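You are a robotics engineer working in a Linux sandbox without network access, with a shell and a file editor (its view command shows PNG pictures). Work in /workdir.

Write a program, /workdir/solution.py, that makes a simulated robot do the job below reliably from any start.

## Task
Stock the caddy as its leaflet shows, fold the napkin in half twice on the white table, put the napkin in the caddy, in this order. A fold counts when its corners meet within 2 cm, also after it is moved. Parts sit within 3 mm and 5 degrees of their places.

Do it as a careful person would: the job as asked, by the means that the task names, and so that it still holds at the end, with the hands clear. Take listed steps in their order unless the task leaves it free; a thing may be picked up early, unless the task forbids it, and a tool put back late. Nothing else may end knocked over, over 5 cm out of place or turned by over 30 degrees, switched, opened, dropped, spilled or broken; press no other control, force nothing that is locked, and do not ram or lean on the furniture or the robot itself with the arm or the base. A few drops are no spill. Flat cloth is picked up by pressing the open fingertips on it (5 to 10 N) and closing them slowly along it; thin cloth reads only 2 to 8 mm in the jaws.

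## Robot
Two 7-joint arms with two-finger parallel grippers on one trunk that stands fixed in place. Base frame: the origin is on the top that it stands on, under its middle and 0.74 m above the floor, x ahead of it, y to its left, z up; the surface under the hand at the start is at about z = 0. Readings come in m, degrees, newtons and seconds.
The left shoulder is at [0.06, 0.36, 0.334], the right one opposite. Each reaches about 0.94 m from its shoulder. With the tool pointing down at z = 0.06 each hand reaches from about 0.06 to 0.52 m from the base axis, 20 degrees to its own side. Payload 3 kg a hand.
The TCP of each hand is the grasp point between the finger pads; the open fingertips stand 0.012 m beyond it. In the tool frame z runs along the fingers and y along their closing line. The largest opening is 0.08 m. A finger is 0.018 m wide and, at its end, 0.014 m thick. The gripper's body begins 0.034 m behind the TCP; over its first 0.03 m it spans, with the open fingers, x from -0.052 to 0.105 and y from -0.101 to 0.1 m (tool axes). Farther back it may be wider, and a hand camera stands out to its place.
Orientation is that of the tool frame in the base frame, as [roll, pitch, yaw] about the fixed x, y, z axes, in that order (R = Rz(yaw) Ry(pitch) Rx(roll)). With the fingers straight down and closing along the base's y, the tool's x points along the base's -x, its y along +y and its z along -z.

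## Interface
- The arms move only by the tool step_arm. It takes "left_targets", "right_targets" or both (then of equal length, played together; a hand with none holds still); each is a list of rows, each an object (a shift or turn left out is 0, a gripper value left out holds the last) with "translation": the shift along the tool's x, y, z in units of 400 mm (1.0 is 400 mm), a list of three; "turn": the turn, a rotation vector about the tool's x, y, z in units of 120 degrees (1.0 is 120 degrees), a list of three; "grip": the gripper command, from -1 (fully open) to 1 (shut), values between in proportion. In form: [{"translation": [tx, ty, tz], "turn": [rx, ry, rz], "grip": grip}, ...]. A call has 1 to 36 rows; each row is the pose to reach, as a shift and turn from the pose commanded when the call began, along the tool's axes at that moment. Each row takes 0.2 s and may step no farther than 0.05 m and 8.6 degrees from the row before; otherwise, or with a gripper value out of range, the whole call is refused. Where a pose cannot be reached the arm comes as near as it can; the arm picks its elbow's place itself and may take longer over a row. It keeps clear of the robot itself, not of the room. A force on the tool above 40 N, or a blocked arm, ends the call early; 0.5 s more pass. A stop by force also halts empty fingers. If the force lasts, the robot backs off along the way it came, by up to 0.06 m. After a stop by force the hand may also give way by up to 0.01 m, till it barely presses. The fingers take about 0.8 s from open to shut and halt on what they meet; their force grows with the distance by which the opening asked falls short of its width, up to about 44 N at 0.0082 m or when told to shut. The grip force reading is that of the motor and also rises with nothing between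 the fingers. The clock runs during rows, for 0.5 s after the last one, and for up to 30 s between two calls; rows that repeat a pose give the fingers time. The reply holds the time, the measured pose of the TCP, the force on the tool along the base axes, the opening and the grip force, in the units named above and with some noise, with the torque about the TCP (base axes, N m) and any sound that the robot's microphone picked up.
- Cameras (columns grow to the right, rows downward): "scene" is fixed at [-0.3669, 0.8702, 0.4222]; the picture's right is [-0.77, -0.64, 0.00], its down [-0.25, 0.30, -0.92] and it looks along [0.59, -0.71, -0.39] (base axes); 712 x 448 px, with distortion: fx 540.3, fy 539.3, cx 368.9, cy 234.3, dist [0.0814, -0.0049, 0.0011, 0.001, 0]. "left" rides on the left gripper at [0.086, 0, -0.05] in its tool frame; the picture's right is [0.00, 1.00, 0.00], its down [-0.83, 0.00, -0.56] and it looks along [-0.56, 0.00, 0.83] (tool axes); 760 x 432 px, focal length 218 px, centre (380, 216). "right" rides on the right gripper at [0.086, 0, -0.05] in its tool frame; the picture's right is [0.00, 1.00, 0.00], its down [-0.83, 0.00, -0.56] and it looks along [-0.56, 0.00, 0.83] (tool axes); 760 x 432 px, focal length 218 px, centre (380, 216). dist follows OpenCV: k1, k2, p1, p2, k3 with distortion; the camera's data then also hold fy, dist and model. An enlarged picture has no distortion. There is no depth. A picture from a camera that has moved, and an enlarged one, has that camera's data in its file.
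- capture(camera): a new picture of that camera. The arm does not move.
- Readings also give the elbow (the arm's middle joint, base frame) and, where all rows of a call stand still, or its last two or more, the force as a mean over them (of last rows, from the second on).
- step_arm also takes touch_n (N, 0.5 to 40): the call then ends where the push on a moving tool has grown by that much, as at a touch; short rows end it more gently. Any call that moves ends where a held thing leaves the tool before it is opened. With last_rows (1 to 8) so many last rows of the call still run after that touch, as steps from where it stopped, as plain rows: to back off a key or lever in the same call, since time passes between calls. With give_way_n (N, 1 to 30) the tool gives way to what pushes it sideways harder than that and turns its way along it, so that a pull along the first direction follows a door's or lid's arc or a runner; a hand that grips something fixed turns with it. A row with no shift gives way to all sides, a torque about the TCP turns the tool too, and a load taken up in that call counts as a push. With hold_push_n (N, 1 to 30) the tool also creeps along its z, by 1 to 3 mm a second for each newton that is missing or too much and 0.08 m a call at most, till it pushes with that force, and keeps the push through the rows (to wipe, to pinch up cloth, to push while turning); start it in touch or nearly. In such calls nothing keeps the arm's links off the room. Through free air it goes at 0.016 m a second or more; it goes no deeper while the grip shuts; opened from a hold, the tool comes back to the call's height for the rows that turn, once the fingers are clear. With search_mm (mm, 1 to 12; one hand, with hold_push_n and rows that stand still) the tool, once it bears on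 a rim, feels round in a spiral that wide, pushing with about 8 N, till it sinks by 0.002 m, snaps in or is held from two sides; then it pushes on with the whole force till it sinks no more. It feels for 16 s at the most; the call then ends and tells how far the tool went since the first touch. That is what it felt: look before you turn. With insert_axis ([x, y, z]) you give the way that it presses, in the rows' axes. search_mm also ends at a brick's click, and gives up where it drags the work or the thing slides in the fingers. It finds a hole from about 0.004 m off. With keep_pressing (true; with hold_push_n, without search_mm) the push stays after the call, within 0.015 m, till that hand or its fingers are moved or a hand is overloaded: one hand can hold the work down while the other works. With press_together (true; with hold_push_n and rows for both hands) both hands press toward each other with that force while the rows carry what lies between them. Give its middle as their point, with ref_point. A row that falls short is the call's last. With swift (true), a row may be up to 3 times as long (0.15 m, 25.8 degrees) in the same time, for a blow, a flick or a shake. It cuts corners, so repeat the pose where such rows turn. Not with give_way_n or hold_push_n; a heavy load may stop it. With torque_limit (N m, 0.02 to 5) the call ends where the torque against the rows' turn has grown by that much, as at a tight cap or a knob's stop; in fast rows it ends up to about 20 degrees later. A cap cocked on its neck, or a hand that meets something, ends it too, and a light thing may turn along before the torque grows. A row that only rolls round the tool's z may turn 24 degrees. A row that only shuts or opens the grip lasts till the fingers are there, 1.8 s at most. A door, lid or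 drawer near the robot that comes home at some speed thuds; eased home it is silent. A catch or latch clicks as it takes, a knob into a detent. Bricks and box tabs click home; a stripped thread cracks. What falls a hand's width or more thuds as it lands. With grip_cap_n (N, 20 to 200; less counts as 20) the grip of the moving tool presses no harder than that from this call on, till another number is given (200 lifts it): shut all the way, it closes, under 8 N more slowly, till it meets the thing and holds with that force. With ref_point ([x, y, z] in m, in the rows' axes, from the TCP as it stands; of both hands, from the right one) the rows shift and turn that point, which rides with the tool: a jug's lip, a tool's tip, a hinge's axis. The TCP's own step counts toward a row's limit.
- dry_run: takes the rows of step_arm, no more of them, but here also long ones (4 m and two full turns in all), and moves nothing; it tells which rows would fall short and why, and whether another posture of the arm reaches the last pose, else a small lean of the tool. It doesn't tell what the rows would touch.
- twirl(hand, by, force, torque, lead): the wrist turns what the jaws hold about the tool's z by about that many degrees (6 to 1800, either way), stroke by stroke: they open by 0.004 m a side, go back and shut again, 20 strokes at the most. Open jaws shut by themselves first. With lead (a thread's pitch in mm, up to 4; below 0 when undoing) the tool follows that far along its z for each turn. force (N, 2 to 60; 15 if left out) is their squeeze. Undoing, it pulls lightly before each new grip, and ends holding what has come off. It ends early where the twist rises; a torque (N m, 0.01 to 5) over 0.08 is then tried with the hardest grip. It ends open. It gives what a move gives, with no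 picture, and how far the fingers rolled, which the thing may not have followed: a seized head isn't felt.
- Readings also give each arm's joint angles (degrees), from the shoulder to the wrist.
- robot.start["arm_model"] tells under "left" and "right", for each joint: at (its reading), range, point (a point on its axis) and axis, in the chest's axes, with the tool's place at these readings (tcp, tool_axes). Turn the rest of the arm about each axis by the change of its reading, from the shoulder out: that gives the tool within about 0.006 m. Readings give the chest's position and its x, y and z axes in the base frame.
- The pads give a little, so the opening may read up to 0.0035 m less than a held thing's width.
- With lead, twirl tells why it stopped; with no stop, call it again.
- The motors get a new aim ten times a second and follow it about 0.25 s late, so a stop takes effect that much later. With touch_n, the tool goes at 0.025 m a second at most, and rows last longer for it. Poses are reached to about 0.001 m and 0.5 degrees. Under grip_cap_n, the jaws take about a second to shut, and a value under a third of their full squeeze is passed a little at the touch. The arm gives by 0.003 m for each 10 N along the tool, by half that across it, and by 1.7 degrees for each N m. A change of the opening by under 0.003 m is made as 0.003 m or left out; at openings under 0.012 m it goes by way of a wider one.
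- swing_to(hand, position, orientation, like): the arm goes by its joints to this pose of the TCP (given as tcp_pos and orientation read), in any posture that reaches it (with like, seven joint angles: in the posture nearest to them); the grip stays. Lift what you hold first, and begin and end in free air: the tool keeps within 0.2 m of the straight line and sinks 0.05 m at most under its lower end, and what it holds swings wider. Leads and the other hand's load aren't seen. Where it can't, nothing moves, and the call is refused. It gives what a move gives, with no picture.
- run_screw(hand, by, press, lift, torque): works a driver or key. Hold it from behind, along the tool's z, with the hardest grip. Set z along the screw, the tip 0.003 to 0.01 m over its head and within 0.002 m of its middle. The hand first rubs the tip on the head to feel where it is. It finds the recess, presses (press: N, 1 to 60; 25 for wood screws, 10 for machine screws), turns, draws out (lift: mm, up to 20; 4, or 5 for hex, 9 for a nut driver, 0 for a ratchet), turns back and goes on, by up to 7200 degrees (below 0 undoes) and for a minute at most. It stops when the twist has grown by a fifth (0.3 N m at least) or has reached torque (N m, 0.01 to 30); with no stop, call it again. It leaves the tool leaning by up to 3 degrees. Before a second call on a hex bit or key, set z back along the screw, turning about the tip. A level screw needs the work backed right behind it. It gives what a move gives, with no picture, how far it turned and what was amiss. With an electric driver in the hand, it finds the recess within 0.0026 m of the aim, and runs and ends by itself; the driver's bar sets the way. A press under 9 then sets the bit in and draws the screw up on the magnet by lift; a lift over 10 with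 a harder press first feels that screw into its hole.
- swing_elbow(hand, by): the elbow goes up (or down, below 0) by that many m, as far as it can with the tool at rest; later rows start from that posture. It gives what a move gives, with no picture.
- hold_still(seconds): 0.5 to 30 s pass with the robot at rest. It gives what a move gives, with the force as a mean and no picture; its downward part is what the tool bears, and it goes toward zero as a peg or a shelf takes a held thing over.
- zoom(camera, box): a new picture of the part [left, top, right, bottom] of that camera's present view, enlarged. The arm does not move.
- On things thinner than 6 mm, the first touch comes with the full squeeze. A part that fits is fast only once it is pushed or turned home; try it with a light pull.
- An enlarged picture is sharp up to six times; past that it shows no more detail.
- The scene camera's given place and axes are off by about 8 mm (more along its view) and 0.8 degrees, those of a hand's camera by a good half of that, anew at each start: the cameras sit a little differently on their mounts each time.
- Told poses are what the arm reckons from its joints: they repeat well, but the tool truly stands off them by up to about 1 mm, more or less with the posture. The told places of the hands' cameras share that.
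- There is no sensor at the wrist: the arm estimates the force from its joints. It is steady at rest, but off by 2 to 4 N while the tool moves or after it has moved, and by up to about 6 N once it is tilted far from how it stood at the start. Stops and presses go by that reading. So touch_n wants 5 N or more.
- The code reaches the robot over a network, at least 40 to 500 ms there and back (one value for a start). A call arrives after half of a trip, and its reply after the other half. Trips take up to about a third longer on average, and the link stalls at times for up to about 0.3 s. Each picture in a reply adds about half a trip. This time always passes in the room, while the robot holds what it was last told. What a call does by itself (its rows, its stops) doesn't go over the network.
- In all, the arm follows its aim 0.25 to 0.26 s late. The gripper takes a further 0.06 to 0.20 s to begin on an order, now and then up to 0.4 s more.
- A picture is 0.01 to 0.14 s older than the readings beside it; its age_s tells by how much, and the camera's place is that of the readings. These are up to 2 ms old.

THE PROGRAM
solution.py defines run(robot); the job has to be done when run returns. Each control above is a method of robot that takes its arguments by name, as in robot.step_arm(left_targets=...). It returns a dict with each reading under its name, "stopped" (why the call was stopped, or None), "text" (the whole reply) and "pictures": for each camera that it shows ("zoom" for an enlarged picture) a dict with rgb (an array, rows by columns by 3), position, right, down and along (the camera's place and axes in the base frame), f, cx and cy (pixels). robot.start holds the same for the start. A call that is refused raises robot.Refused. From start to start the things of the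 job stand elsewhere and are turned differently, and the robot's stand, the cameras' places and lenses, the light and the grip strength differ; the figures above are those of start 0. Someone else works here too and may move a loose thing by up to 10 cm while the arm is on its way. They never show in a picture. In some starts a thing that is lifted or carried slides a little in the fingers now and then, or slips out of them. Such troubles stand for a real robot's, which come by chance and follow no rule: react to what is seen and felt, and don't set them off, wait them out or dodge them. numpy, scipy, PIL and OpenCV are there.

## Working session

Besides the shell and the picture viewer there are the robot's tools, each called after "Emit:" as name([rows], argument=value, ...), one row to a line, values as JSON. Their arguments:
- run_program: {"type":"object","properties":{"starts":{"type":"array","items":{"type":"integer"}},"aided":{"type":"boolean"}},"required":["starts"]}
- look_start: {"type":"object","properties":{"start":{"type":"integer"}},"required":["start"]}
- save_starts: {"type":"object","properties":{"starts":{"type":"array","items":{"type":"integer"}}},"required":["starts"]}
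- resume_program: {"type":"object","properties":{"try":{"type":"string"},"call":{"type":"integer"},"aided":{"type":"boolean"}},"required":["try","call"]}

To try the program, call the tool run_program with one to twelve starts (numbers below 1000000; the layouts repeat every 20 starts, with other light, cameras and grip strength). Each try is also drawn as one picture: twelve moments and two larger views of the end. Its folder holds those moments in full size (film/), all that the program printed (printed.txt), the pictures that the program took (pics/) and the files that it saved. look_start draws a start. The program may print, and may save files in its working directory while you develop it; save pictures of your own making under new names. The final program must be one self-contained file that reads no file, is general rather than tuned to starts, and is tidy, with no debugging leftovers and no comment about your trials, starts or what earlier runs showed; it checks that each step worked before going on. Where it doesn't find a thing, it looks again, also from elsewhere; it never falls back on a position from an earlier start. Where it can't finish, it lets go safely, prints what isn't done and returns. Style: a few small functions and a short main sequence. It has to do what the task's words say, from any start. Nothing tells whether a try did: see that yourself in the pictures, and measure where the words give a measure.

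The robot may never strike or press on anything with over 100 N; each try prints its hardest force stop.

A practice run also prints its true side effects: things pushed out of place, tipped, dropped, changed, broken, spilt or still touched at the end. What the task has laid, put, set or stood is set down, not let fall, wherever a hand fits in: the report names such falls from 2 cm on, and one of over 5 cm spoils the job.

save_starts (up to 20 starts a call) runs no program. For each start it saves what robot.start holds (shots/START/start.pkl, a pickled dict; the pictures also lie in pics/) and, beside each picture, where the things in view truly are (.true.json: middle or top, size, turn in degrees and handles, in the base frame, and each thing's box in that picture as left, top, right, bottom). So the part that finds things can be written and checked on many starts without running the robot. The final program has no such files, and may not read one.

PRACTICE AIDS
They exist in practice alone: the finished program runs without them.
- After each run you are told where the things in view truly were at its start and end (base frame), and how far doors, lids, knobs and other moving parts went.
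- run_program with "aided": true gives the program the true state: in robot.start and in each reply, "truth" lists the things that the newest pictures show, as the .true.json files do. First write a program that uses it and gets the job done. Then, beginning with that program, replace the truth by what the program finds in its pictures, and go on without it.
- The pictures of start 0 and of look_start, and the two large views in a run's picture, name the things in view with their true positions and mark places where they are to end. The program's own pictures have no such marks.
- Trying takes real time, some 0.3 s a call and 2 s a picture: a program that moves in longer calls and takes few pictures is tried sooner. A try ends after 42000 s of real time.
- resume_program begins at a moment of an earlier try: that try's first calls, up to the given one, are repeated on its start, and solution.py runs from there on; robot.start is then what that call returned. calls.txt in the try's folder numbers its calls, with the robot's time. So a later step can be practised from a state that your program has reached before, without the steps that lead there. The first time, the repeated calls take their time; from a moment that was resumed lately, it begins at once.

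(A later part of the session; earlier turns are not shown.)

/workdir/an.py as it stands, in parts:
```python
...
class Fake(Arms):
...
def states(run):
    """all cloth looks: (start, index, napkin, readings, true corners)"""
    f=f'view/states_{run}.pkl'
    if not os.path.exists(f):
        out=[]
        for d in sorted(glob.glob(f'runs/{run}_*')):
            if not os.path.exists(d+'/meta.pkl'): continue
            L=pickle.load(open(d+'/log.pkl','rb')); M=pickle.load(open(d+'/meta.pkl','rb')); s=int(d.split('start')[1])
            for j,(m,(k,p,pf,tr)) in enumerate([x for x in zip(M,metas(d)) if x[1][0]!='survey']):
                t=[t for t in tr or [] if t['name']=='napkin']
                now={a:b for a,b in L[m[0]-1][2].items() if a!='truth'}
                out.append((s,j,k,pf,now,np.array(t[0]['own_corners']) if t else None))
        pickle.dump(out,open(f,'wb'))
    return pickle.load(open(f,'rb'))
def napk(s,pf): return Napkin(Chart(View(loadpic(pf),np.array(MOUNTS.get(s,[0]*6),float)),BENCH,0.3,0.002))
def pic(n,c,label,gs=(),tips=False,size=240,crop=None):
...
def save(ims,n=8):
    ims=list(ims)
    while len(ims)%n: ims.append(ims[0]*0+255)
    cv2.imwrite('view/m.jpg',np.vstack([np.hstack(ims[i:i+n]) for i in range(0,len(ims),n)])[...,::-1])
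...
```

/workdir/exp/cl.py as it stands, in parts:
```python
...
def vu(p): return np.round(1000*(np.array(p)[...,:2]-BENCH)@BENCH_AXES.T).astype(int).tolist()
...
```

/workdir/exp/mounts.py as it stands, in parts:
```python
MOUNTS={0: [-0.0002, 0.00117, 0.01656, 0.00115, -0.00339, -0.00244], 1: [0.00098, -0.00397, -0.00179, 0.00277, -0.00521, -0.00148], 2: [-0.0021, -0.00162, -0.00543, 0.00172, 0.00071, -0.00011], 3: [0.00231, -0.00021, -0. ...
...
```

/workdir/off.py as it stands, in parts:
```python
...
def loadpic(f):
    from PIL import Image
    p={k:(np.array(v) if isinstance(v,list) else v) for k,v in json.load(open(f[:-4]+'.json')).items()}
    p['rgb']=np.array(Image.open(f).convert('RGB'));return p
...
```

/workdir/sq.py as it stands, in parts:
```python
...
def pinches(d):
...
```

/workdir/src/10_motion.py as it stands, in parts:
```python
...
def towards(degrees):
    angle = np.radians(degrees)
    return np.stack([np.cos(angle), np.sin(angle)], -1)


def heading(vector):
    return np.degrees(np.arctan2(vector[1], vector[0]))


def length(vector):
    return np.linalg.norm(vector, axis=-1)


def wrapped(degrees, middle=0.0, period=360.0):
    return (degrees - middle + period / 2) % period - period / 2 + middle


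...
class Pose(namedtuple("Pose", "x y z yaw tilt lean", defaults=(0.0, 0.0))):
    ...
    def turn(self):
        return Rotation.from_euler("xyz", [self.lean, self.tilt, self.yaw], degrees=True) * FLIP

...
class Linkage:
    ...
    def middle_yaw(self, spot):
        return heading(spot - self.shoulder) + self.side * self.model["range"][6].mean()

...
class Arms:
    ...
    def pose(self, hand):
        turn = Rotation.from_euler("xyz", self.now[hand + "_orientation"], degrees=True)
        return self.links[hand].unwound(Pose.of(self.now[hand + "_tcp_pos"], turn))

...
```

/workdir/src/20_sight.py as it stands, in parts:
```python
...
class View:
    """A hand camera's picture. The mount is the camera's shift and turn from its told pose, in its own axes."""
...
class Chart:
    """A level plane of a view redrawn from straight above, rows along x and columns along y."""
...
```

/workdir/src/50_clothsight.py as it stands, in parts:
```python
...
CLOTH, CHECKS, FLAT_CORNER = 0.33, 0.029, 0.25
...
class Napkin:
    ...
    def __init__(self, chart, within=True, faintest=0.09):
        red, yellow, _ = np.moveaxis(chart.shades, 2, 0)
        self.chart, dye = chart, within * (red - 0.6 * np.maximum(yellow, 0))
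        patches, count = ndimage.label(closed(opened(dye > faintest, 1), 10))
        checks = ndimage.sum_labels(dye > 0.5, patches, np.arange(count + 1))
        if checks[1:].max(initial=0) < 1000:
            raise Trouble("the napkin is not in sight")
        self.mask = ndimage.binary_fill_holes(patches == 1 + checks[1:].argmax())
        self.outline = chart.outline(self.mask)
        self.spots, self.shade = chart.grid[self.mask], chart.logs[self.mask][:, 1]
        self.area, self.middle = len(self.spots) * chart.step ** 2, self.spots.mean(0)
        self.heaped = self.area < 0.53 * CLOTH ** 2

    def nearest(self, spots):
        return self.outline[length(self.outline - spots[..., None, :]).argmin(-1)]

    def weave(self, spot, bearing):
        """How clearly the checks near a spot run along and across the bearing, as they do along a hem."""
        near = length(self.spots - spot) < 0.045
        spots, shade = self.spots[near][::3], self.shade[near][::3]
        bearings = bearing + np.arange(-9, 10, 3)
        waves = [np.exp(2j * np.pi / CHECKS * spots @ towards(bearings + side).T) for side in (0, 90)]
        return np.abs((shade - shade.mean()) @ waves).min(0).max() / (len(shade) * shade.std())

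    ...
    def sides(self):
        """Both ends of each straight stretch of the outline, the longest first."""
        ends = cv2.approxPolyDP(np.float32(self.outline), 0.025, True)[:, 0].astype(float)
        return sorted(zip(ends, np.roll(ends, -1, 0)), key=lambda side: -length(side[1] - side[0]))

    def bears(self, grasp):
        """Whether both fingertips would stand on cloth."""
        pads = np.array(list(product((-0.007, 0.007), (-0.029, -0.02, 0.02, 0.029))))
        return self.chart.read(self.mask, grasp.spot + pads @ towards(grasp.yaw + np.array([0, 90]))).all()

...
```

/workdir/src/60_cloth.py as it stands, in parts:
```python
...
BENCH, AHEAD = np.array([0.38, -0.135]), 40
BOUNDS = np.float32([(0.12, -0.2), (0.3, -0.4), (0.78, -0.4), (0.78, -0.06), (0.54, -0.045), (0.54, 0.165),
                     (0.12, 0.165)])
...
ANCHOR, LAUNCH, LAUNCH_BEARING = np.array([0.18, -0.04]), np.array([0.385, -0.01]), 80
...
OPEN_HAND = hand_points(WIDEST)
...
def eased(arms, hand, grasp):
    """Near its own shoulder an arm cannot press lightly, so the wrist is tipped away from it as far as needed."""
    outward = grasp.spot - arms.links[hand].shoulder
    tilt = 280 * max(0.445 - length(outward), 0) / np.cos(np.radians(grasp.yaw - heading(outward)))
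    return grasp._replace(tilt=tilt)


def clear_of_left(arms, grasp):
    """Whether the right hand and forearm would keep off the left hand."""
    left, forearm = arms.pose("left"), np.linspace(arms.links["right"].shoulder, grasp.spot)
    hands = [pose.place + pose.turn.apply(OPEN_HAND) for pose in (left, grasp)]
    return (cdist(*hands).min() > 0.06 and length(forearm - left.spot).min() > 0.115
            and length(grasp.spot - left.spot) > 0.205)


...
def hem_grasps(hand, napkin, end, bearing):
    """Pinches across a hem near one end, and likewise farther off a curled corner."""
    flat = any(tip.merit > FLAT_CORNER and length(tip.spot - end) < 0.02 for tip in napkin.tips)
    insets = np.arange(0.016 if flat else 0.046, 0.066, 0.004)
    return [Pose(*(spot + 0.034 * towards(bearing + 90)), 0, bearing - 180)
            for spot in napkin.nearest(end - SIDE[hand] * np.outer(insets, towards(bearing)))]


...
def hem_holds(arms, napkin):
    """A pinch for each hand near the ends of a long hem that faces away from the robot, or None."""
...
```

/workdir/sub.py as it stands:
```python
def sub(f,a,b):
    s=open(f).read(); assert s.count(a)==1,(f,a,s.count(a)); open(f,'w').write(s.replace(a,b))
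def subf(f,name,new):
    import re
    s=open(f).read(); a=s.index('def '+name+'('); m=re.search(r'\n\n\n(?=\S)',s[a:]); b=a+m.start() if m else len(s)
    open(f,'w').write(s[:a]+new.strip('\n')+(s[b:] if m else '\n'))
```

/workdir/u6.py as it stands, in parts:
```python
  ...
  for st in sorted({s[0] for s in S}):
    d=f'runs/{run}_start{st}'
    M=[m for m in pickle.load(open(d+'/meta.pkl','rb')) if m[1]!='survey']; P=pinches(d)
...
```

```bash
cd /workdir && cat t3.py u4.py; cat > u8.py <<'E'
from an import *
# spread stories: run start...
run=sys.argv[1]; S=states(run); ims=[]; N=10
for spec in sys.argv[2:]:
    st,*r=map(int,spec.split(':')); lo,hi=(r+[0,99][len(r):]); d=f'runs/{run}_start{st}'
    M=[m for m in pickle.load(open(d+'/meta.pkl','rb')) if m[1]!='survey']; P=pinches(d)
    for s,j,k,pf,now,c in S:
        if s!=st or not lo<=j<hi or k=='hang1': continue
        ch=Chart(View(loadpic(pf),np.array(MOUNTS.get(s,[0]*6),float)),BENCH+(0,0.02),0.3,0.002,0.002)
        im=np.ascontiguousarray(ch.rgb.astype(np.uint8)); nx=M[j+1][0] if j+1<len(M) else 1e9
        for i,h,g,gap in P:
            if M[j][0]<=i<nx: a=towards(g.yaw+90)*0.03; cv2.line(im,px(ch,g.spot-a),px(ch,g.spot+a),(0,200,0) if h=='right' else (0,120,255),4)
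        if c is not None:
            for i,q in enumerate(c): cv2.circle(im,px(ch,q),3,(0,0,255),-1); cv2.putText(im,str(i),px(ch,q),0,0.55,(0,0,255),2)
        cv2.putText(im,f"{s}/{j} {k[:5]} {now['time_s']:.0f}",(3,292),0,0.65,(0,90,0),2); ims.append(cv2.resize(im,(200,200),interpolation=cv2.INTER_AREA))
    while len(ims)%N: ims.append(ims[0]*0+255)
save(ims,N)
E
python3 u8.py 109 81 87 80:0:20
```

```text
from sq import *
import sys
rows=[]
for s in sys.argv[2:]:
    ims=story(f'runs/{sys.argv[1]}_start{s}'); rows+=[cv2.resize(i,(195,195),interpolation=cv2.INTER_AREA) for i in ims]
    while len(rows)%10: rows.append(rows[0]*0+255)
cv2.imwrite('view/m.jpg',np.vstack([np.hstack(rows[i:i+10]) for i in range(0,len(rows),10)])[...,::-1])
from sq import *
import sys
rows=[]
for s in sys.argv[2:]:
    ims=story(f'runs/{sys.argv[1]}_start{s}',kinds=('spread','fold1','fold2','fetch'))
    ks=[m[0] for m in metas(f'runs/{sys.argv[1]}_start{s}') if m[0] in ('spread','fold1','fold2','fetch')]
    i=len(ks)-1-ks[::-1].index('fetch') if s!='73' else ks.index('fetch')+2
    rows+=[cv2.resize(x,(195,195),interpolation=cv2.INTER_AREA) for x in ims[i:i+20]]
    while len(rows)%10: rows.append(rows[0]*0+255)
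cv2.imwrite('view/m.jpg',np.vstack([np.hstack(rows[i:i+10]) for i in range(0,len(rows),10)])[...,::-1])
```

View /workdir/view/m.jpg

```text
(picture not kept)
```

```bash
cd /workdir && cat > u9.py <<'E'
from an import *
import builtins
def why(arms,hand,napkin,grasps):
    out=[]
    for g in grasps:
        if not napkin.bears(g): out.append('b'); continue
        g=eased(arms,hand,g); links=arms.links[hand]; alone=arms.gap('left')>0.03
        spots=(g.place+g.turn.apply(OPEN_HAND))[:,:2]
        r=''
        if not -14<g.tilt<37: r+='T'
        if length(g.spot-links.shoulder)>=0.76: r+='R'
        if abs(wrapped(g.yaw-links.middle_yaw(g.spot)))>=(155 if alone else 120): r+='Y'
        m=min(cv2.pointPolygonTest(BOUNDS,s,True) for s in spots)
        if m<=0: r+='B%.0f'%(-1000*m)
        if not alone and not clear_of_left(arms,g): r+='L%.0f'%(1000*length(g.spot-arms.pose('left').spot))
        out.append(r or 'ok')
    return ' '.join(out)
if __name__=='__main__':
  ims=[]
  for run in sys.argv[1].split(','):
    for s,j,k,pf,now,c in states(run):
        a=Fake(now)
        if k not in('spread','fetch') or a.gap('left')<0.03: continue
        try: n=napk(s,pf)
        except Trouble: continue
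        if n.area<0.6*CLOTH**2: continue
        p=builtins.print; builtins.print=lambda *a,**k:0; g=hem_holds(a,n); builtins.print=p
        if g: continue
        print(s,j,'A%.2f'%(n.area/CLOTH**2)); ims.append(pic(n,c,f'{s}/{j}',[],True,size=320))
        for right,left in n.sides():
            bearing,long=heading(left-right),length(left-right)
            if long<0.2 or abs(wrapped(bearing-AHEAD-80))>60: continue
            merit=np.mean([n.weave(sp,bearing) for sp in n.nearest(np.linspace(right,left,7)[1:-1])])
            print('   ',vu(right),vu(left),'len %.0f b %.0f m %.2f'%(1000*long,bearing-120,merit),'| R',why(a,'right',n,hem_grasps('right',n,right,bearing)),'| L',why(a,'left',n,hem_grasps('left',n,left,bearing)))
  save(ims[:36],6)
E
python3 u9.py 109
```

```text
80 4 A0.84
    [152, -92] [157, 148] len 240 b 9 m 0.40 | R B24 B28 B28 B26 B28 B24 | L ok ok ok ok ok ok ok ok ok ok ok ok ok
81 21 A0.76
    [157, -63] [123, 140] len 206 b 20 m 0.38 | R B26 B29 B29 B26 B20 B18 | L ok ok ok ok ok ok ok ok ok ok ok ok ok
81 24 A0.67
    [149, -175] [111, 50] len 228 b 20 m 0.38 | R ok ok ok ok ok ok | L ok B2 B8 B10 B13 B16
85 13 A0.69
    [117, -195] [98, 53] len 249 b 14 m 0.37 | R ok ok ok ok ok ok ok ok ok ok ok ok ok | L ok ok ok ok ok ok
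85 29 A0.88
    [156, -209] [146, 85] len 295 b 12 m 0.39 | R ok ok ok ok ok ok ok ok ok ok ok ok ok | L B3 B6 B7 B11 B13 B23
87 0 A0.93
    [45, -388] [196, -210] len 233 b -30 m 0.06 | R B12 B8 B4 ok ok ok | L R R R R R R
87 3 A1.14
    [43, -390] [236, -162] len 299 b -30 m 0.08 | R B15 B11 B7 B3 ok ok | L b RB5 RB1 R R R
    [44, -7] [-65, 251] len 280 b 33 m 0.27 | R ok ok T T T T | L b b b b b b b b b b B17 B14 B11
87 9 A1.39
    [16, -405] [244, -153] len 340 b -32 m 0.05 | R B46 B39 B35 B27 B27 B24 | L B22 RB18 RB14 RB10 RB6 RB2
    [29, -90] [36, 210] len 300 b 9 m 0.28 | R TB22 TB22 TB20 TB13 TB3 T | L ok ok ok ok ok ok
87 12 A0.70
87 22 A1.47
    [16, -405] [242, -155] len 337 b -32 m 0.07 | R B43 B42 B35 B28 B28 B23 | L RB19 RB15 RB11 RB6 RB3 R
    [154, -116] [139, 148] len 265 b 13 m 0.35 | R B28 B31 B28 B29 B30 B29 | L ok ok ok ok ok ok ok ok ok ok ok ok ok
87 25 A1.27
    [46, -388] [212, -191] len 258 b -30 m 0.07 | R B12 B8 B4 B0 ok ok | L R R R R R R
    [148, -98] [35, 107] len 234 b 39 m 0.29 | R B5 B3 B3 B4 B1 B0 | L ok ok ok ok ok ok
87 28 A0.64
    [33, -141] [131, 134] len 292 b -10 m 0.36 | R T T T T T T | L ok ok ok ok ok ok
87 37 A0.79
    [143, -152] [103, 61] len 217 b 21 m 0.40 | R ok ok ok ok ok ok ok ok ok ok ok ok B1 | L ok ok ok ok ok B2
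```

View /workdir/view/m.jpg

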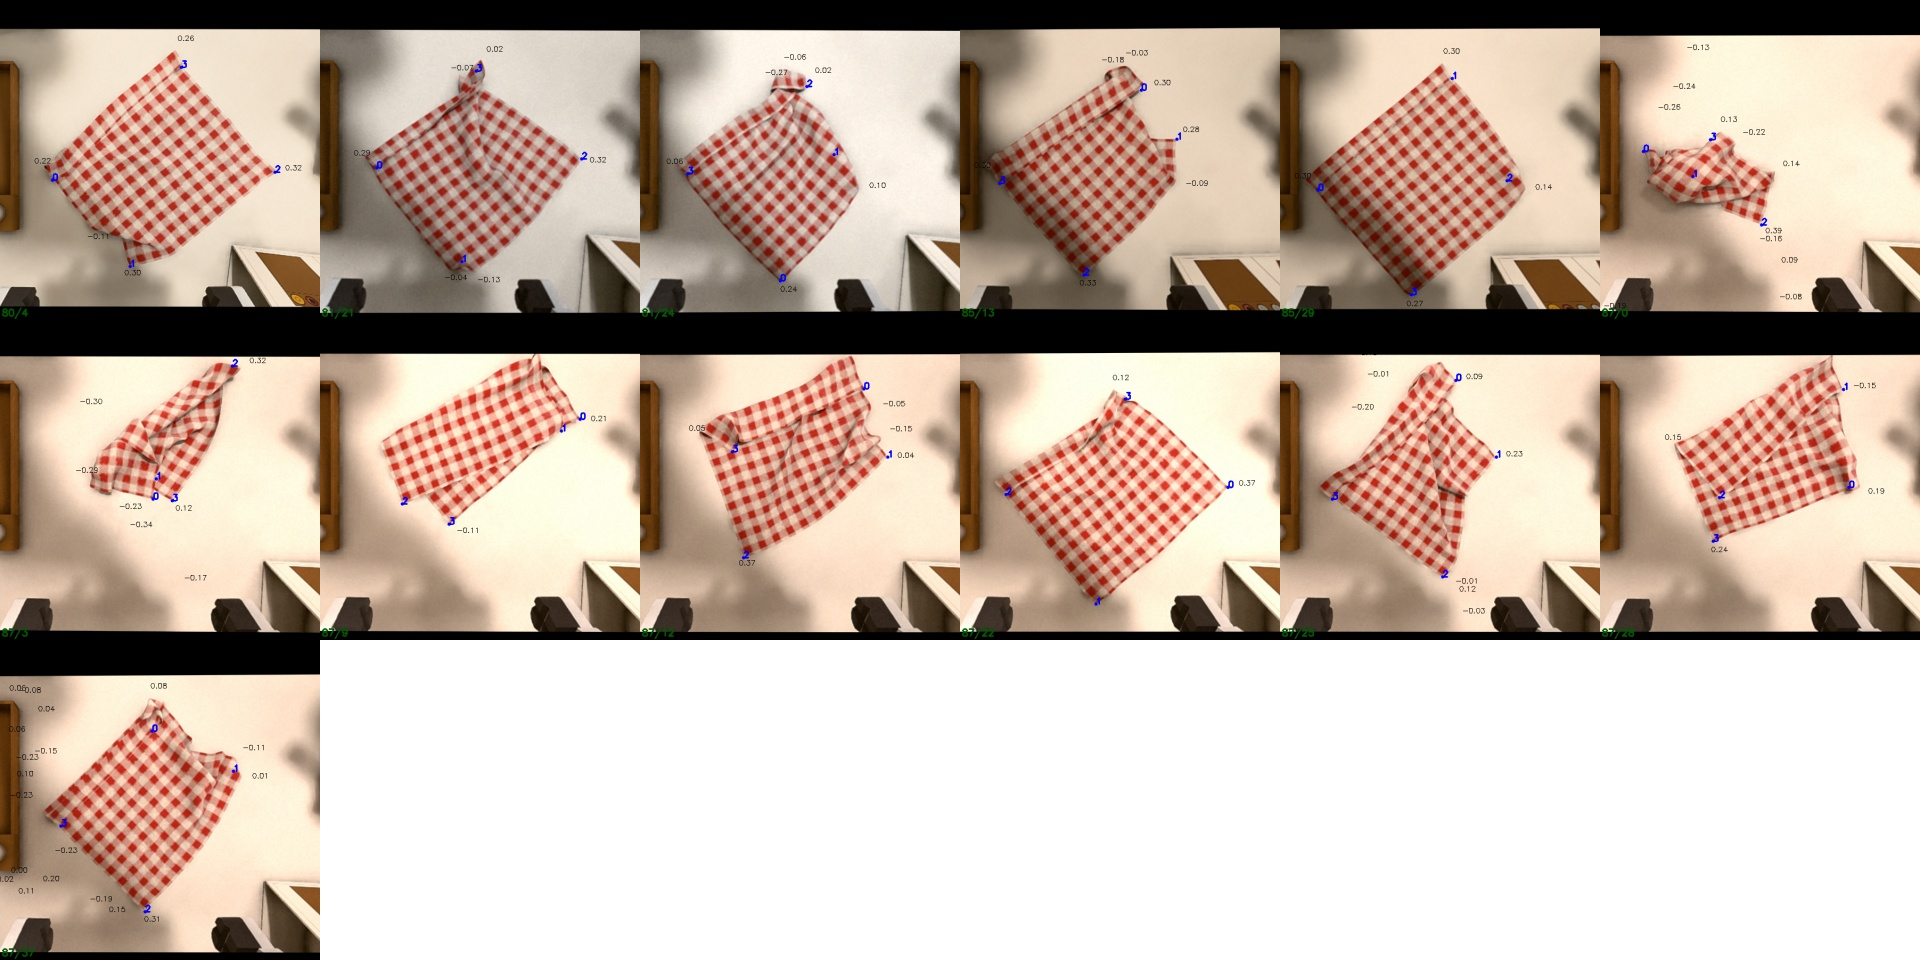

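```bash
cd /workdir && cat > /tmp/c2.py <<'E'
import sys; sys.path.insert(0,'/workdir')
from an import *
seen=set()
for run in ('108','109'):
  for s,j,k,pf,now,c in states(run):
    if j!=0: continue
    v=View(loadpic(pf),np.zeros(6)); ch=Chart(v,BENCH,0.3,0.002,0.002)
    red,yel,br=np.moveaxis(ch.shades,2,0); dye=red-0.6*np.maximum(yel,0)
    tab=(length(ch.grid-(0.42,-0.24))>0.17)&(ch.grid[...,1]>-0.38)&(ch.grid[...,0]>0.16)&(ch.grid[...,0]<0.5)&(ch.grid[...,1]<0.1)
    sh=(ch.grid[...,0]>0.52)&(ch.grid[...,0]<0.56)&(ch.grid[...,1]>-0.38)&(ch.grid[...,1]<-0.2)
    cl=length(ch.grid-(0.41,-0.25))<0.04
    print(s,'white',v.white,'clip %.2f'%(v.rgb.max(-1)>=252).mean(),'table dye',np.percentile(dye[tab],[1,50,99]),'shadow',np.median(ch.rgb[sh],0),'%.3f'%np.median(dye[sh]),'cloth',np.percentile(dye[cl],[10,30,50,70,90]))
E
python3 /tmp/c2.py
```

```text
66 white [223. 207. 190.] clip 0.00 table dye [-0.01 -0.    0.01] shadow [130.58 116.96 102.5 ] 0.007 cloth [0.04 0.16 0.23 0.41 0.91]
67 white [248. 232. 209.] clip 0.00 table dye [-0.01  0.    0.01] shadow [147.39 132.74 113.53] 0.007 cloth [0.05 0.15 0.21 0.36 0.8 ]
68 white [243. 216. 194.] clip 0.00 table dye [-0.01 -0.    0.01] shadow [136.66 117.61  99.84] 0.001 cloth [0.04 0.16 0.22 0.38 0.85]
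69 white [216. 202. 184.] clip 0.00 table dye [-0.01 -0.    0.01] shadow [126.44 114.25  98.43] 0.000 cloth [0.04 0.15 0.21 0.34 0.8 ]
70 white [255. 250. 228.] clip 0.38 table dye [-0.01  0.    0.03] shadow [162.61 150.09 129.12] 0.025 cloth [0.07 0.17 0.23 0.38 0.85]
71 white [232. 218. 193.] clip 0.00 table dye [-0.    0.    0.01] shadow [138.23 125.32 105.28] 0.005 cloth [0.05 0.16 0.22 0.38 0.82]
72 white [219. 212. 189.] clip 0.00 table dye [-0.01 -0.    0.01] shadow [118.65 110.83  92.05] -0.004 cloth [0.04 0.16 0.22 0.39 0.82]
73 white [245. 235. 219.] clip 0.00 table dye [-0.   -0.    0.01] shadow [135.56 125.91 111.85] 0.004 cloth [0.04 0.16 0.21 0.39 0.89]
74 white [209. 200. 190.] clip 0.00 table dye [-0.   -0.    0.01] shadow [124.06 114.22 103.67] 0.007 cloth [0.05 0.17 0.23 0.42 0.96]
75 white [237. 220. 202.] clip 0.00 table dye [-0.01 -0.    0.01] shadow [128.4  115.26 100.6 ] 0.003 cloth [0.04 0.16 0.22 0.39 0.9 ]
76 white [255. 255. 255.] clip 0.38 table dye [-0.02 -0.    0.  ] shadow [164.31 157.6  147.09] 0.000 cloth [0.04 0.15 0.21 0.37 0.84]
77 white [238. 230. 211.] clip 0.00 table dye [-0.02 -0.    0.  ] shadow [130.6  124.61 109.07] -0.011 cloth [0.04 0.15 0.21 0.36 0.78]
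79 white [209. 197. 176.] clip 0.00 table dye [-0.01  0.    0.01] shadow [124.32 114.67  99.69] -0.001 cloth [0.04 0.16 0.22 0.38 0.81]
80 white [251. 238. 218.] clip 0.09 table dye [-0.    0.    0.01] shadow [168.43 153.7  133.61] 0.008 cloth [0.04 0.15 0.2  0.34 0.8 ]
81 white [230. 222. 212.] clip 0.00 table dye [-0.01 -0.    0.01] shadow [131.54 123.3  112.51] 0.004 cloth [0.05 0.16 0.22 0.39 0.84]
82 white [237. 236. 220.] clip 0.00 table dye [-0.    0.    0.01] shadow [140.45 135.01 120.02] 0.006 cloth [0.04 0.15 0.2  0.35 0.82]
83 white [247. 232. 219.] clip 0.03 table dye [-0.01  0.    0.01] shadow [129.77 116.6  103.81] 0.009 cloth [0.05 0.17 0.23 0.39 0.93]
84 white [255. 255. 255.] clip 0.38 table dye [-0.01 -0.    0.01] shadow [172.54 163.98 152.79] 0.008 cloth [0.05 0.17 0.22 0.4  0.94]
85 white [231. 210. 188.] clip 0.00 table dye [-0.01 -0.    0.01] shadow [118.63 104.98  88.58] -0.009 cloth [0.04 0.15 0.21 0.38 0.83]
86 white [198. 191. 186.] clip 0.00 table dye [-0.01 -0.    0.  ] shadow [101.91  95.25  87.84] -0.003 cloth [0.05 0.17 0.23 0.42 0.98]
87 white [255. 246. 221.] clip 0.37 table dye [-0.02  0.    0.09] shadow [176.   150.08 128.22] 0.091 cloth [0.13 0.24 0.3  0.47 0.94]
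88 white [255. 255. 247.] clip 0.35 table dye [-0.    0.    0.03] shadow [164.76 155.12 143.65] 0.033 cloth [0.07 0.19 0.24 0.41 0.93]
```

```bash
cd /workdir && cat > /tmp/ed5.py <<'E'
import sys; sys.path.insert(0,'/workdir')
from sub import *
g='src/50_clothsight.py'
sub(g,'''        red, yellow, _ = np.moveaxis(chart.shades, 2, 0)
        self.chart, dye = chart, within * (red - 0.6 * np.maximum(yellow, 0))
''','''        red, yellow, brightness = np.moveaxis(chart.shades, 2, 0)
        dye = red - 0.6 * np.maximum(yellow, 0)
        table = (dye < 0.15) & (yellow < 0.3) & (brightness > -0.9) & (chart.rgb.max(-1) < 250)
        self.chart, dye = chart, within * (dye - (np.median(dye[table]) if table.any() else 0))
''')
E
python3 /tmp/ed5.py
cat > u10.py <<'E'
from an import *
# table of shake-outs
for run in sys.argv[1].split(','):
  S=states(run)
  for st in sorted({s[0] for s in S}):
    if st==87: continue
    d=f'runs/{run}_start{st}'
    M=[m for m in pickle.load(open(d+'/meta.pkl','rb')) if m[1]!='survey']; P=pinches(d); line=[]
    for s,j,k,pf,now,c in S:
        if s!=st or c is None: continue
        if k not in('spread','hang1'): continue
        if k=='hang1': line.append('FOLD@%.0f\n      '%now['time_s']); continue
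        nx=M[j+1][0] if j+1<len(M) else 1e9
        ps=[(h,g) for i,h,g,gap in P if M[j][0]<=i<nx]; a=Fake(now)
        def near(g): D=length(c[:,:2]-g.spot); return f'{D.argmin()}:{1000*D.min():.0f}'
        hs={h for h,g in ps}
        if a.gap('left')>0.03:
            if hs=={'left','right'}: line.append('H')
            elif hs=={'left'}:
                try: A=napk(s,pf).area/CLOTH**2
                except Trouble: A=0
                line.append('| L(%.2f %s)'%(A,near(ps[0][1])))
        elif length(a.pose('left').spot-ANCHOR)<0.01: line.append('N(%s)'%(near(ps[0][1]) if ps else '--'))
        else: line.append('r(%s)'%(near(ps[0][1]) if ps else '--'))
    print(st,' '.join(line))
E
python3 u10.py 108,109
```

```text
66 | L(0.21 2:45) r(0:97) N(1:36) H H | L(0.70 3:44) r(1:107) N(0:34) H H H H FOLD@724
       | L(0.19 3:29) r(0:96) r(1:18) N(0:35)
67 | L(0.21 2:46) r(1:72) N(1:40) H H FOLD@418
       | L(0.16 1:63) r(3:37) N(2:41) | L(0.37 3:39) r(0:66) N(--) | L(0.62 0:59) r(--) r(--) | L(0.27 3:45) r(0:27) N(0:31) | L(0.62 2:39) r(0:138) N(1:37) H H FOLD@1100
      
68 | L(0.22 2:45) r(3:48) r(1:44) N(1:37) H H H H FOLD@495
       | L(0.17 1:16) r(1:47) N(3:38) H H H FOLD@904
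       | L(0.27 0:165) r(--) r(--) | L(0.21 3:40) r(0:32)
69 | L(0.21 2:46) r(0:95) N(1:25) H H FOLD@453
       | L(0.17 1:102) r(--) r(--) | L(0.19 1:88) r(--) r(--) | L(0.26 0:12) r(--) r(--) | L(0.16 2:58) r(2:24) r(3:103) N(--) | L(0.44 3:28) r(0:78) N(0:34) | L(0.59 3:11) r(0:127) N(2:25)
70 | L(0.21 2:46) r(1:133) N(1:39) H H FOLD@408
       | L(0.19 0:42) r(--) r(--) | L(0.19 1:32) r(0:75) N(0:36) H H H H FOLD@946
       | L(0.26 0:134) r(1:84) r(3:28)
71 | L(0.21 2:46) r(1:104) r(3:104) N(--) | L(0.32 3:65) r(--) r(--) | L(0.26 1:49) r(0:14) N(0:25) H H H H FOLD@631
       | L(0.13 3:53) r(--) r(--) | L(0.16 0:23) r(--) r(--) | L(0.19 3:36) r(--) r(--) | L(0.12 1:49) r(--) r(--) | L(0.20 3:39) r(1:79) N(2:41)
72 | L(0.21 2:45) r(3:93) r(3:56) N(1:35) H H FOLD@552
       | L(0.20 2:47) r(1:36) N(3:34) | L(0.56 1:75) r(--) r(--) | L(0.33 3:8) r(0:80) N(--) | L(0.31 0:36) r(3:123) N(--)
73 | L(0.21 2:46) r(3:39) N(1:32) | L(0.67 3:35) r(1:98) N(0:37) H H FOLD@453
       | L(0.19 0:50) r(3:81) N(3:42) | L(0.44 0:39) r(1:34) N(3:32) H H FOLD@914
      
74 | L(0.21 2:46) r(3:35) N(1:38) H H H H FOLD@482
       | L(0.15 1:62) r(3:51) r(--) | L(0.25 2:79) r(--) r(--) | L(0.24 0:57) r(3:99) N(0:68) | L(0.61 3:57) r(0:102) N(2:41) | L(0.57 2:43) r(1:91) r(0:66) N(1:36) H
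75 | L(0.21 2:44) r(3:59) N(--) | L(0.34 0:36) r(2:93) N(3:31) H H H H H FOLD@566
       | L(0.19 2:43) r(--) r(--) | L(0.21 2:44) r(3:55) r(3:11) N(1:35) | L(0.54 1:20) r(3:92) N(0:34) H H
76 | L(0.21 2:46) r(1:108) N(--) | L(0.32 0:36) r(1:100) N(3:27) | L(0.37 0:69) r(2:49) N(1:43) | L(0.43 2:37) r(3:89) r(1:14) N(3:34) H H FOLD@659
       | L(0.22 2:42) r(0:93) N(--) | L(0.57 1:77) r(--) r(--) | L(0.30 2:63) r(3:73) N(--) | L(0.60 0:15) r(1:90)
77 | L(0.21 2:47) r(1:80) N(1:39) H H FOLD@481
       | L(0.22 1:54) r(2:66) N(2:49) | L(0.48 3:32) r(0:59) N(2:44) | L(0.36 3:40) r(1:65) N(0:33)
79 | L(0.21 2:47) r(3:31) N(--) H | L(0.65 1:66) r(0:112) N(--) | L(0.50 2:44) r(0:34) N(1:32) | L(0.52 0:37) r(3:81) N(1:78) H H FOLD@693
      
80 | L(0.21 2:45) r(1:93) N(1:40) H | L(0.83 2:42) r(0:89) N(3:33) | L(0.58 1:102) r(--) r(--) | L(0.33 3:28) r(1:72) r(2:48) N(1:38) | L(0.33 1:97) r(--) r(--) | L(0.19 2:57) r(3:63) N(--) | L(0.35 0:30) r(3:64) N(1:68) H H H H FOLD@928
      
81 | L(0.21 2:58) r(--) r(--) | L(0.19 0:24) r(2:24) r(3:38) N(--) | L(0.34 2:91) r(3:27) N(--) | L(0.31 0:62) r(1:61) r(2:22) N(--) | L(0.43 1:71) r(3:85) N(--) | L(0.33 3:33) r(1:41) r(2:40) N(0:36) | L(0.76 2:35) r(0:111) N(3:33) | L(0.67 0:73) r(3:80) N(--) | L(0.56 0:35) r(2:71) r(2:28) N(--) | L(0.49 1:18) r(--)
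82 | L(0.21 2:47) r(1:117) N(1:74) H H FOLD@436
      
83 | L(0.22 2:46) r(1:95) r(1:50) N(--) | L(0.36 3:40) r(2:89) N(--) | L(0.34 3:148) r(--) r(--) | L(0.25 2:41) r(3:18) N(2:43) H H H H H FOLD@722
      
84 | L(0.21 2:45) r(3:42) r(1:47) N(1:40) H H FOLD@407
      
85 | L(0.21 2:59) r(1:55) r(--) | L(0.24 1:40) r(0:35) N(3:34) | L(0.29 0:7) r(1:60) r(0:63) N(3:60) | L(0.32 0:43) r(3:47) N(3:36) | L(0.69 0:60) r(2:56) N(3:22) | L(0.28 1:39) r(0:37) N(2:63) H H FOLD@883
       | L(0.48 0:40) r(0:25) N(0:38) H H | L(0.88 1:42) r(0:68)
86 | L(0.21 2:46) r(1:11) N(1:36) H H FOLD@402
      
88 | L(0.21 2:46) r(1:49) N(1:37) H H FOLD@412
       | L(0.48 3:34) r(0:59) N(1:30) H H H H FOLD@696
      
```

```bash
cd /workdir && cat lg2.py slips.py; python3 lg2.py 109 89 10 40 salt 2>&1 | cut -c1-260; python3 lg2.py 109 78 50 75 sauce 2>&1 | cut -c1-260
```

```text
from an import *
d=f'runs/{sys.argv[1]}_start{sys.argv[2]}'; L=pickle.load(open(d+'/log.pkl','rb'))
lo,hi=int(sys.argv[3]),int(sys.argv[4]); name=sys.argv[5] if len(sys.argv)>5 else None
STD=('time_s','left_','right_','chest','left j','right j')
for i,(n,kw,now) in enumerate(L):
    if (lo<=i+1<=hi) or (lo==0 and now['stopped'] and 'by as much' not in now['stopped']):
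        p=Fake(now).pose('right'); t=[t for t in now.get('truth') or [] if name and name in t['name']]
        print(i+1,n[:6],now['time_s'],np.round(1000*p.place,1),np.round(p[3:]).astype(int),'F',now['right_ft_force'],'T',now['right_torque'],now['right_finger_gap'],now['right_grasp_force'],len(kw.get('right_targets',[])),(now['stopped'] or '')[15:16].join(['',''])+(now['stopped'] or '')[11:18]+(now['stopped'] or '')[31:70],[(x['centre'],x['tilt']) for x in t])
from an import *
for d in sorted(sum([glob.glob(f'runs/{r}_*') for r in sys.argv[1:]],[])):
    if not os.path.exists(d+'/log.pkl'): continue
    L=pickle.load(open(d+'/log.pkl','rb')); n0=0
    for i,(n,kw,now) in enumerate(L[:-2]):
        r=kw.get('right_targets',[])
        if len(r)==1 and r[0].get('grip')==1 and now['right_finger_gap']>0.012 and 'hold_push_n' not in kw and now['right_tcp_pos'][1]<-0.38:
            n0+=1; g=now['right_finger_gap']; gs=[]
            for j in range(i+1,min(i+5,len(L))):
                if any(x.get('grip',1)<1 for x in L[j][1].get('right_targets',[])) or 'touch_n' in L[j][1]: break
                gs.append(L[j][2]['right_finger_gap'])
                if abs(gs[-1]-g)>0.00035:
                    nw=L[j][2]; print(d[5:],j+1,'g',g,gs,'from',np.round(1000*np.array(now['right_tcp_pos'])),'at',np.round(1000*np.array(nw['right_tcp_pos'])),'dt %.1f'%(nw['time_s']-now['time_s']),len(L[j][1].get('right_targets',[])),(nw['stopped'] or '')[:18],[l for l in nw['text'].split('\n') if 'sound' in l or 'hear' in l]); break
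    print(d[5:],n0,end='; ')
10 step_a 19.7 [ 380.2 -515.6  210.1] [-131    0    0] F [0.7, 0.8, 0.2] T [-0.01, 0.01, 0.06] 0.08 0.1 13  [([0.402, -0.447, 0.04], 0)]
11 zoom 19.7 [ 380.2 -515.6  210.1] [-131    0    0] F [0.7, 0.8, 0.2] T [-0.01, 0.01, 0.06] 0.08 0.1 0  [([0.402, -0.447, 0.04], 0)]
12 step_a 26.0 [ 406.4 -498.7  190. ] [-131    0    0] F [-0.1, 1.6, 0.6] T [-0.17, -0.11, 0.11] 0.08 0.2 2  [([0.402, -0.447, 0.04], 0)]
13 swing_ 29.1 [ 406.5 -499.6  189.8] [-30   0   0] F [0.2, 1.1, 0.6] T [-0.18, 0.06, 0.1] 0.08 0.1 0  [([0.402, -0.447, 0.04], 0)]
14 step_a 30.7 [ 476.8 -432.7  127. ] [-30   0   0] F [0.0, 2.1, -0.4] T [-0.19, 0.04, 0.16] 0.08 0.1 5  [([0.402, -0.447, 0.04], 0)]
15 zoom 30.7 [ 476.8 -432.7  127. ] [-30   0   0] F [0.0, 2.1, -0.4] T [-0.19, 0.04, 0.16] 0.08 0.1 0  [([0.402, -0.447, 0.04], 0)]
16 step_a 32.4 [ 401.5 -447.7  129.8] [-30   0   0] F [0.7, 1.4, -0.5] T [-0.06, 0.14, -0.01] 0.0491 0.2 4  [([0.402, -0.447, 0.04], 0)]
17 zoom 32.4 [ 401.5 -447.7  129.8] [-30   0   0] F [0.7, 1.4, -0.5] T [-0.06, 0.14, -0.01] 0.0491 0.2 0  [([0.402, -0.447, 0.04], 0)]
18 step_a 33.5 [ 403.3 -446.5   95.8] [-30   0   0] F [0.4, 2.5, 0.8] T [-0.4, 0.03, 0.02] 0.0491 0.0 1  [([0.402, -0.447, 0.04], 0)]
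19 step_a 34.3 [ 402.9 -446.4   95.9] [-30   0   0] F [0.8, 1.5, 0.7] T [-0.2, 0.15, 0.14] 0.0491 0.1 1  [([0.402, -0.447, 0.04], 0)]
20 step_a 36.8 [ 402.4 -446.5   51.7] [-30   0   0] F [-0.2, 1.3, 0.0] T [-0.08, -0.03, 0.0] 0.0491 0.1 9  [([0.402, -0.447, 0.04], 0)]
21 step_a 37.8 [ 402.4 -446.5   51.8] [-30   0   0] F [-0.6, 0.9, 0.3] T [0.0, -0.05, 0.03] 0.0347 27.1 1  [([0.403, -0.446, 0.04], 0)]
22 step_a 40.1 [ 476.5 -432.1  100.1] [-30   0   0] F [0.2, 1.3, 0.5] T [-0.11, -0.03, 0.1] 0.0269 26.9 8  [([0.474, -0.431, 0.056], 2)]
23 step_a 41.3 [ 476.8 -433.    99.7] [-30   0   0] F [0.6, 1.1, 0.1] T [-0.1, 0.08, 0.12] 0.0472 0.0 1  [([0.477, -0.433, 0.04], 0)]
24 step_a 42.5 [ 475.5 -432.   200.8] [-30   0   0] F [1.0, 1.2, 0.3] T [-0.06, 0.11, -0.04] 0.0472 0.2 3  [([0.477, -0.433, 0.04], 0)]
25 step_a 44.4 [ 460.9 -419.9  300.4] [ 0 30  0] F [0.9, 0.5, 1.1] T [-0.01, -0.06, -0.07] 0.0472 0.2 6  [([0.477, -0.433, 0.04], 0)]
26 captur 44.4 [ 460.9 -419.9  300.4] [ 0 30  0] F [0.9, 0.5, 1.1] T [-0.01, -0.06, -0.07] 0.0472 0.2 0  [([0.477, -0.433, 0.04], 0)]
27 step_a 49.2 [ 371.3 -519.7  209.9] [138   0   0] F [-0.8, 0.9, 0.7] T [0.02, -0.04, 0.02] 0.0472 0.1 19  [([0.477, -0.433, 0.04], 0)]
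28 zoom 49.2 [ 371.3 -519.7  209.9] [138   0   0] F [-0.8, 0.9, 0.7] T [0.02, -0.04, 0.02] 0.0472 0.1 0  [([0.477, -0.433, 0.04], 0)]
29 step_a 52.5 [ 371.2 -518.9  209.6] [48  0  0] F [0.0, 1.8, 0.5] T [-0.09, -0.03, 0.18] 0.0472 0.0 12  [([0.477, -0.433, 0.04], 0)]
30 zoom 52.5 [ 371.2 -518.9  209.6] [48  0  0] F [0.0, 1.8, 0.5] T [-0.09, -0.03, 0.18] 0.0472 0.0 0  [([0.477, -0.433, 0.04], 0)]
31 step_a 55.8 [ 371.4 -519.2  210.4] [-42   0   0] F [0.3, 1.3, 0.6] T [-0.15, -0.02, -0.01] 0.0472 0.1 12  [([0.477, -0.433, 0.04], 0)]
32 zoom 55.8 [ 371.4 -519.2  210.4] [-42   0   0] F [0.3, 1.3, 0.6] T [-0.15, -0.02, -0.01] 0.0472 0.1 0  [([0.477, -0.433, 0.04], 0)]
33 step_a 59.4 [ 371.9 -520.4  209.9] [-132    0    0] F [-0.2, 0.6, -0.5] T [0.0, -0.03, 0.06] 0.0472 0.0 13  [([0.477, -0.433, 0.04], 0)]
34 zoom 59.4 [ 371.9 -520.4  209.9] [-132    0    0] F [-0.2, 0.6, -0.5] T [0.0, -0.03, 0.06] 0.0472 0.0 0  [([0.477, -0.433, 0.04], 0)]
35 step_a 66.3 [ 407.  -497.6  190. ] [-132    0    0] F [-1.0, 1.0, -0.1] T [-0.14, -0.09, 0.09] 0.0472 0.0 3  [([0.477, -0.433, 0.04], 0)]
36 swing_ 69.8 [ 406.7 -499.1  190.4] [-10   0   0] F [-0.7, 2.0, 0.1] T [-0.13, -0.05, 0.02] 0.0472 0.0 0  [([0.477, -0.433, 0.04], 0)]
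37 step_a 71.4 [ 477.5 -432.9  125.6] [-10   0   0] F [0.1, 2.6, 1.0] T [-0.25, 0.05, 0.22] 0.0472 0.0 5  [([0.477, -0.433, 0.04], 0)]
38 zoom 71.4 [ 477.5 -432.9  125.6] [-10   0   0] F [0.1, 2.6, 1.0] T [-0.25, 0.05, 0.22] 0.0472 0.0 0  [([0.477, -0.433, 0.04], 0)]
39 step_a 72.9 [ 437.9 -435.9  130.6] [-10   0   0] F [0.4, 1.0, 0.5] T [0.04, 0.02, 0.08] 0.0499 0.1 3  [([0.477, -0.433, 0.04], 0)]
40 zoom 72.9 [ 437.9 -435.9  130.6] [-10   0   0] F [0.4, 1.0, 0.5] T [0.04, 0.02, 0.08] 0.0499 0.1 0  [([0.477, -0.433, 0.04], 0)]
50 step_a 76.5 [ 406.4 -497.6  189.5] [-65   0   0] F [1.5, 1.3, -1.5] T [-0.13, 0.07, -0.05] 0.047 0.0 4  [([0.402, -0.592, 0.064], 0), ([0.254, -0.593, 0.015], 0)]
51 swing_ 77.5 [ 406.3 -497.9  189.6] [-60   0   0] F [2.2, 1.4, 0.3] T [-0.15, 0.16, -0.11] 0.047 0.2 0  [([0.402, -0.592, 0.064], 0), ([0.254, -0.593, 0.015], 0)]
52 step_a 78.9 [ 476.7 -546.5  187.5] [-60   0   0] F [-0.8, -0.3, -1.2] T [-0.24, -0.14, -0.05] 0.047 0.1 4  [([0.402, -0.592, 0.064], 0), ([0.254, -0.593, 0.015], 0)]
53 zoom 78.9 [ 476.7 -546.5  187.5] [-60   0   0] F [-0.8, -0.3, -1.2] T [-0.24, -0.14, -0.05] 0.047 0.1 0  [([0.402, -0.592, 0.064], 0), ([0.254, -0.593, 0.015], 0)]
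54 step_a 80.9 [ 401.4 -591.4  171.6] [-60   0   1] F [1.5, 1.0, -1.3] T [0.03, -0.01, 0.0] 0.0311 0.0 5  [([0.402, -0.592, 0.064], 0), ([0.254, -0.593, 0.015], 0)]
55 zoom 80.9 [ 401.4 -591.4  171.6] [-60   0   1] F [1.5, 1.0, -1.3] T [0.03, -0.01, 0.0] 0.0311 0.0 0  [([0.402, -0.592, 0.064], 0), ([0.254, -0.593, 0.015], 0)]
56 step_a 82.0 [ 401.5 -591.5  142.6] [-60   0   0] F [1.1, 1.2, 0.7] T [0.04, 0.02, 0.05] 0.0311 0.1 1  [([0.402, -0.592, 0.064], 0), ([0.254, -0.593, 0.015], 0)]
57 step_a 82.9 [ 403.1 -590.4  144. ] [-60   0   0] F [1.0, 0.6, -1.1] T [0.05, 0.06, -0.02] 0.0311 0.1 1  [([0.402, -0.592, 0.064], 0), ([0.254, -0.593, 0.015], 0)]
58 step_a 83.8 [ 401.8 -590.9  142.4] [-60   0   0] F [0.7, 0.5, -0.4] T [0.02, 0.02, -0.02] 0.0311 0.0 1  [([0.402, -0.592, 0.064], 0), ([0.254, -0.593, 0.015], 0)]
59 step_a 85.8 [ 402.1 -590.7  111.5] [-60   0   0] F [0.7, 0.8, -0.8] T [-0.09, 0.0, 0.08] 0.0311 0.1 7  [([0.402, -0.592, 0.064], 0), ([0.254, -0.593, 0.015], 0)]
60 step_a 86.9 [ 402.4 -591.2  111.5] [-60   0   0] F [1.8, -0.2, -0.7] T [-0.08, 0.18, 0.04] 0.017 35.9 1  [([0.403, -0.592, 0.064], 0), ([0.254, -0.593, 0.015], 0)]
61 step_a 89.0 [ 463.  -555.3  160.1] [-60   0   0] F [0.7, -0.3, -0.9] T [0.0, -0.06, 0.01] 0.0 27.8 9 8row 8 (the held thing left the tool; the comma [([0.377, -0.595, 0.026], 90), ([0.254, -0.593, 0.015], 0)]
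62 step_a 90.2 [ 462.9 -555.2  159.9] [-60   0   0] F [0.4, 0.1, -0.6] T [-0.03, -0.05, -0.01] 0.0289 0.0 1  [([0.381, -0.612, 0.025], 90), ([0.254, -0.593, 0.015], 0)]
63 step_a 91.3 [ 462.2 -555.1  200.9] [-60   0   0] F [-0.7, 1.3, -1.0] T [-0.09, -0.07, -0.19] 0.0289 0.1 2  [([0.381, -0.612, 0.025], 90), ([0.254, -0.593, 0.015], 0)]
64 step_a 93.8 [ 461.  -419.9  299.6] [ 0 30  0] F [1.0, 1.0, 0.0] T [-0.11, -0.18, 0.38] 0.0289 0.1 9  [([0.381, -0.612, 0.025], 90), ([0.254, -0.593, 0.015], 0)]
65 captur 93.8 [ 461.  -419.9  299.6] [ 0 30  0] F [1.0, 1.0, 0.0] T [-0.11, -0.18, 0.38] 0.0289 0.1 0  [([0.381, -0.612, 0.025], 90), ([0.254, -0.593, 0.015], 0)]
66 step_a 98.6 [ 370.7 -517.5  208.9] [138   0   0] F [0.3, -0.1, -0.9] T [0.02, 0.03, -0.02] 0.0289 0.1 19  [([0.381, -0.612, 0.025], 90), ([0.254, -0.593, 0.015], 0)]
67 zoom 98.6 [ 370.7 -517.5  208.9] [138   0   0] F [0.3, -0.1, -0.9] T [0.02, 0.03, -0.02] 0.0289 0.1 0  [([0.381, -0.612, 0.025], 90), ([0.254, -0.593, 0.015], 0)]
68 step_a 102.1 [ 371.3 -517.8  210.8] [47  0  0] F [0.4, -0.6, -0.9] T [0.09, 0.0, -0.04] 0.0289 0.0 13  [([0.381, -0.612, 0.025], 90), ([0.254, -0.593, 0.015], 0)]
69 zoom 102.1 [ 371.3 -517.8  210.8] [47  0  0] F [0.4, -0.6, -0.9] T [0.09, 0.0, -0.04] 0.0289 0.0 0  [([0.381, -0.612, 0.025], 90), ([0.254, -0.593, 0.015], 0)]
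70 step_a 105.4 [ 371.1 -517.7  209.6] [-42   0   0] F [0.9, 1.3, -1.9] T [-0.22, -0.06, -0.08] 0.0289 0.1 12  [([0.381, -0.612, 0.025], 90), ([0.254, -0.593, 0.015], 0)]
71 zoom 105.4 [ 371.1 -517.7  209.6] [-42   0   0] F [0.9, 1.3, -1.9] T [-0.22, -0.06, -0.08] 0.0289 0.1 0  [([0.381, -0.612, 0.025], 90), ([0.254, -0.593, 0.015], 0)]
72 step_a 108.8 [ 371.2 -518.1  209.8] [-132    0    0] F [1.5, 1.3, -0.9] T [-0.14, 0.02, -0.09] 0.0289 0.1 13  [([0.381, -0.612, 0.025], 90), ([0.254, -0.593, 0.015], 0)]
73 zoom 108.8 [ 371.2 -518.1  209.8] [-132    0    0] F [1.5, 1.3, -0.9] T [-0.14, 0.02, -0.09] 0.0289 0.1 0  [([0.381, -0.612, 0.025], 90), ([0.254, -0.593, 0.015], 0)]
74 step_a 111.4 [ 371.4 -518.   260.1] [-92   0   0] F [-0.1, 1.2, -1.8] T [-0.14, -0.11, -0.01] 0.0289 0.1 6  [([0.381, -0.612, 0.025], 90), ([0.254, -0.593, 0.015], 0)]
75 zoom 111.4 [ 371.4 -518.   260.1] [-92   0   0] F [-0.1, 1.2, -1.8] T [-0.14, -0.11, -0.01] 0.0289 0.1 0  [([0.381, -0.612, 0.025], 90), ([0.254, -0.593, 0.015], 0)]
```

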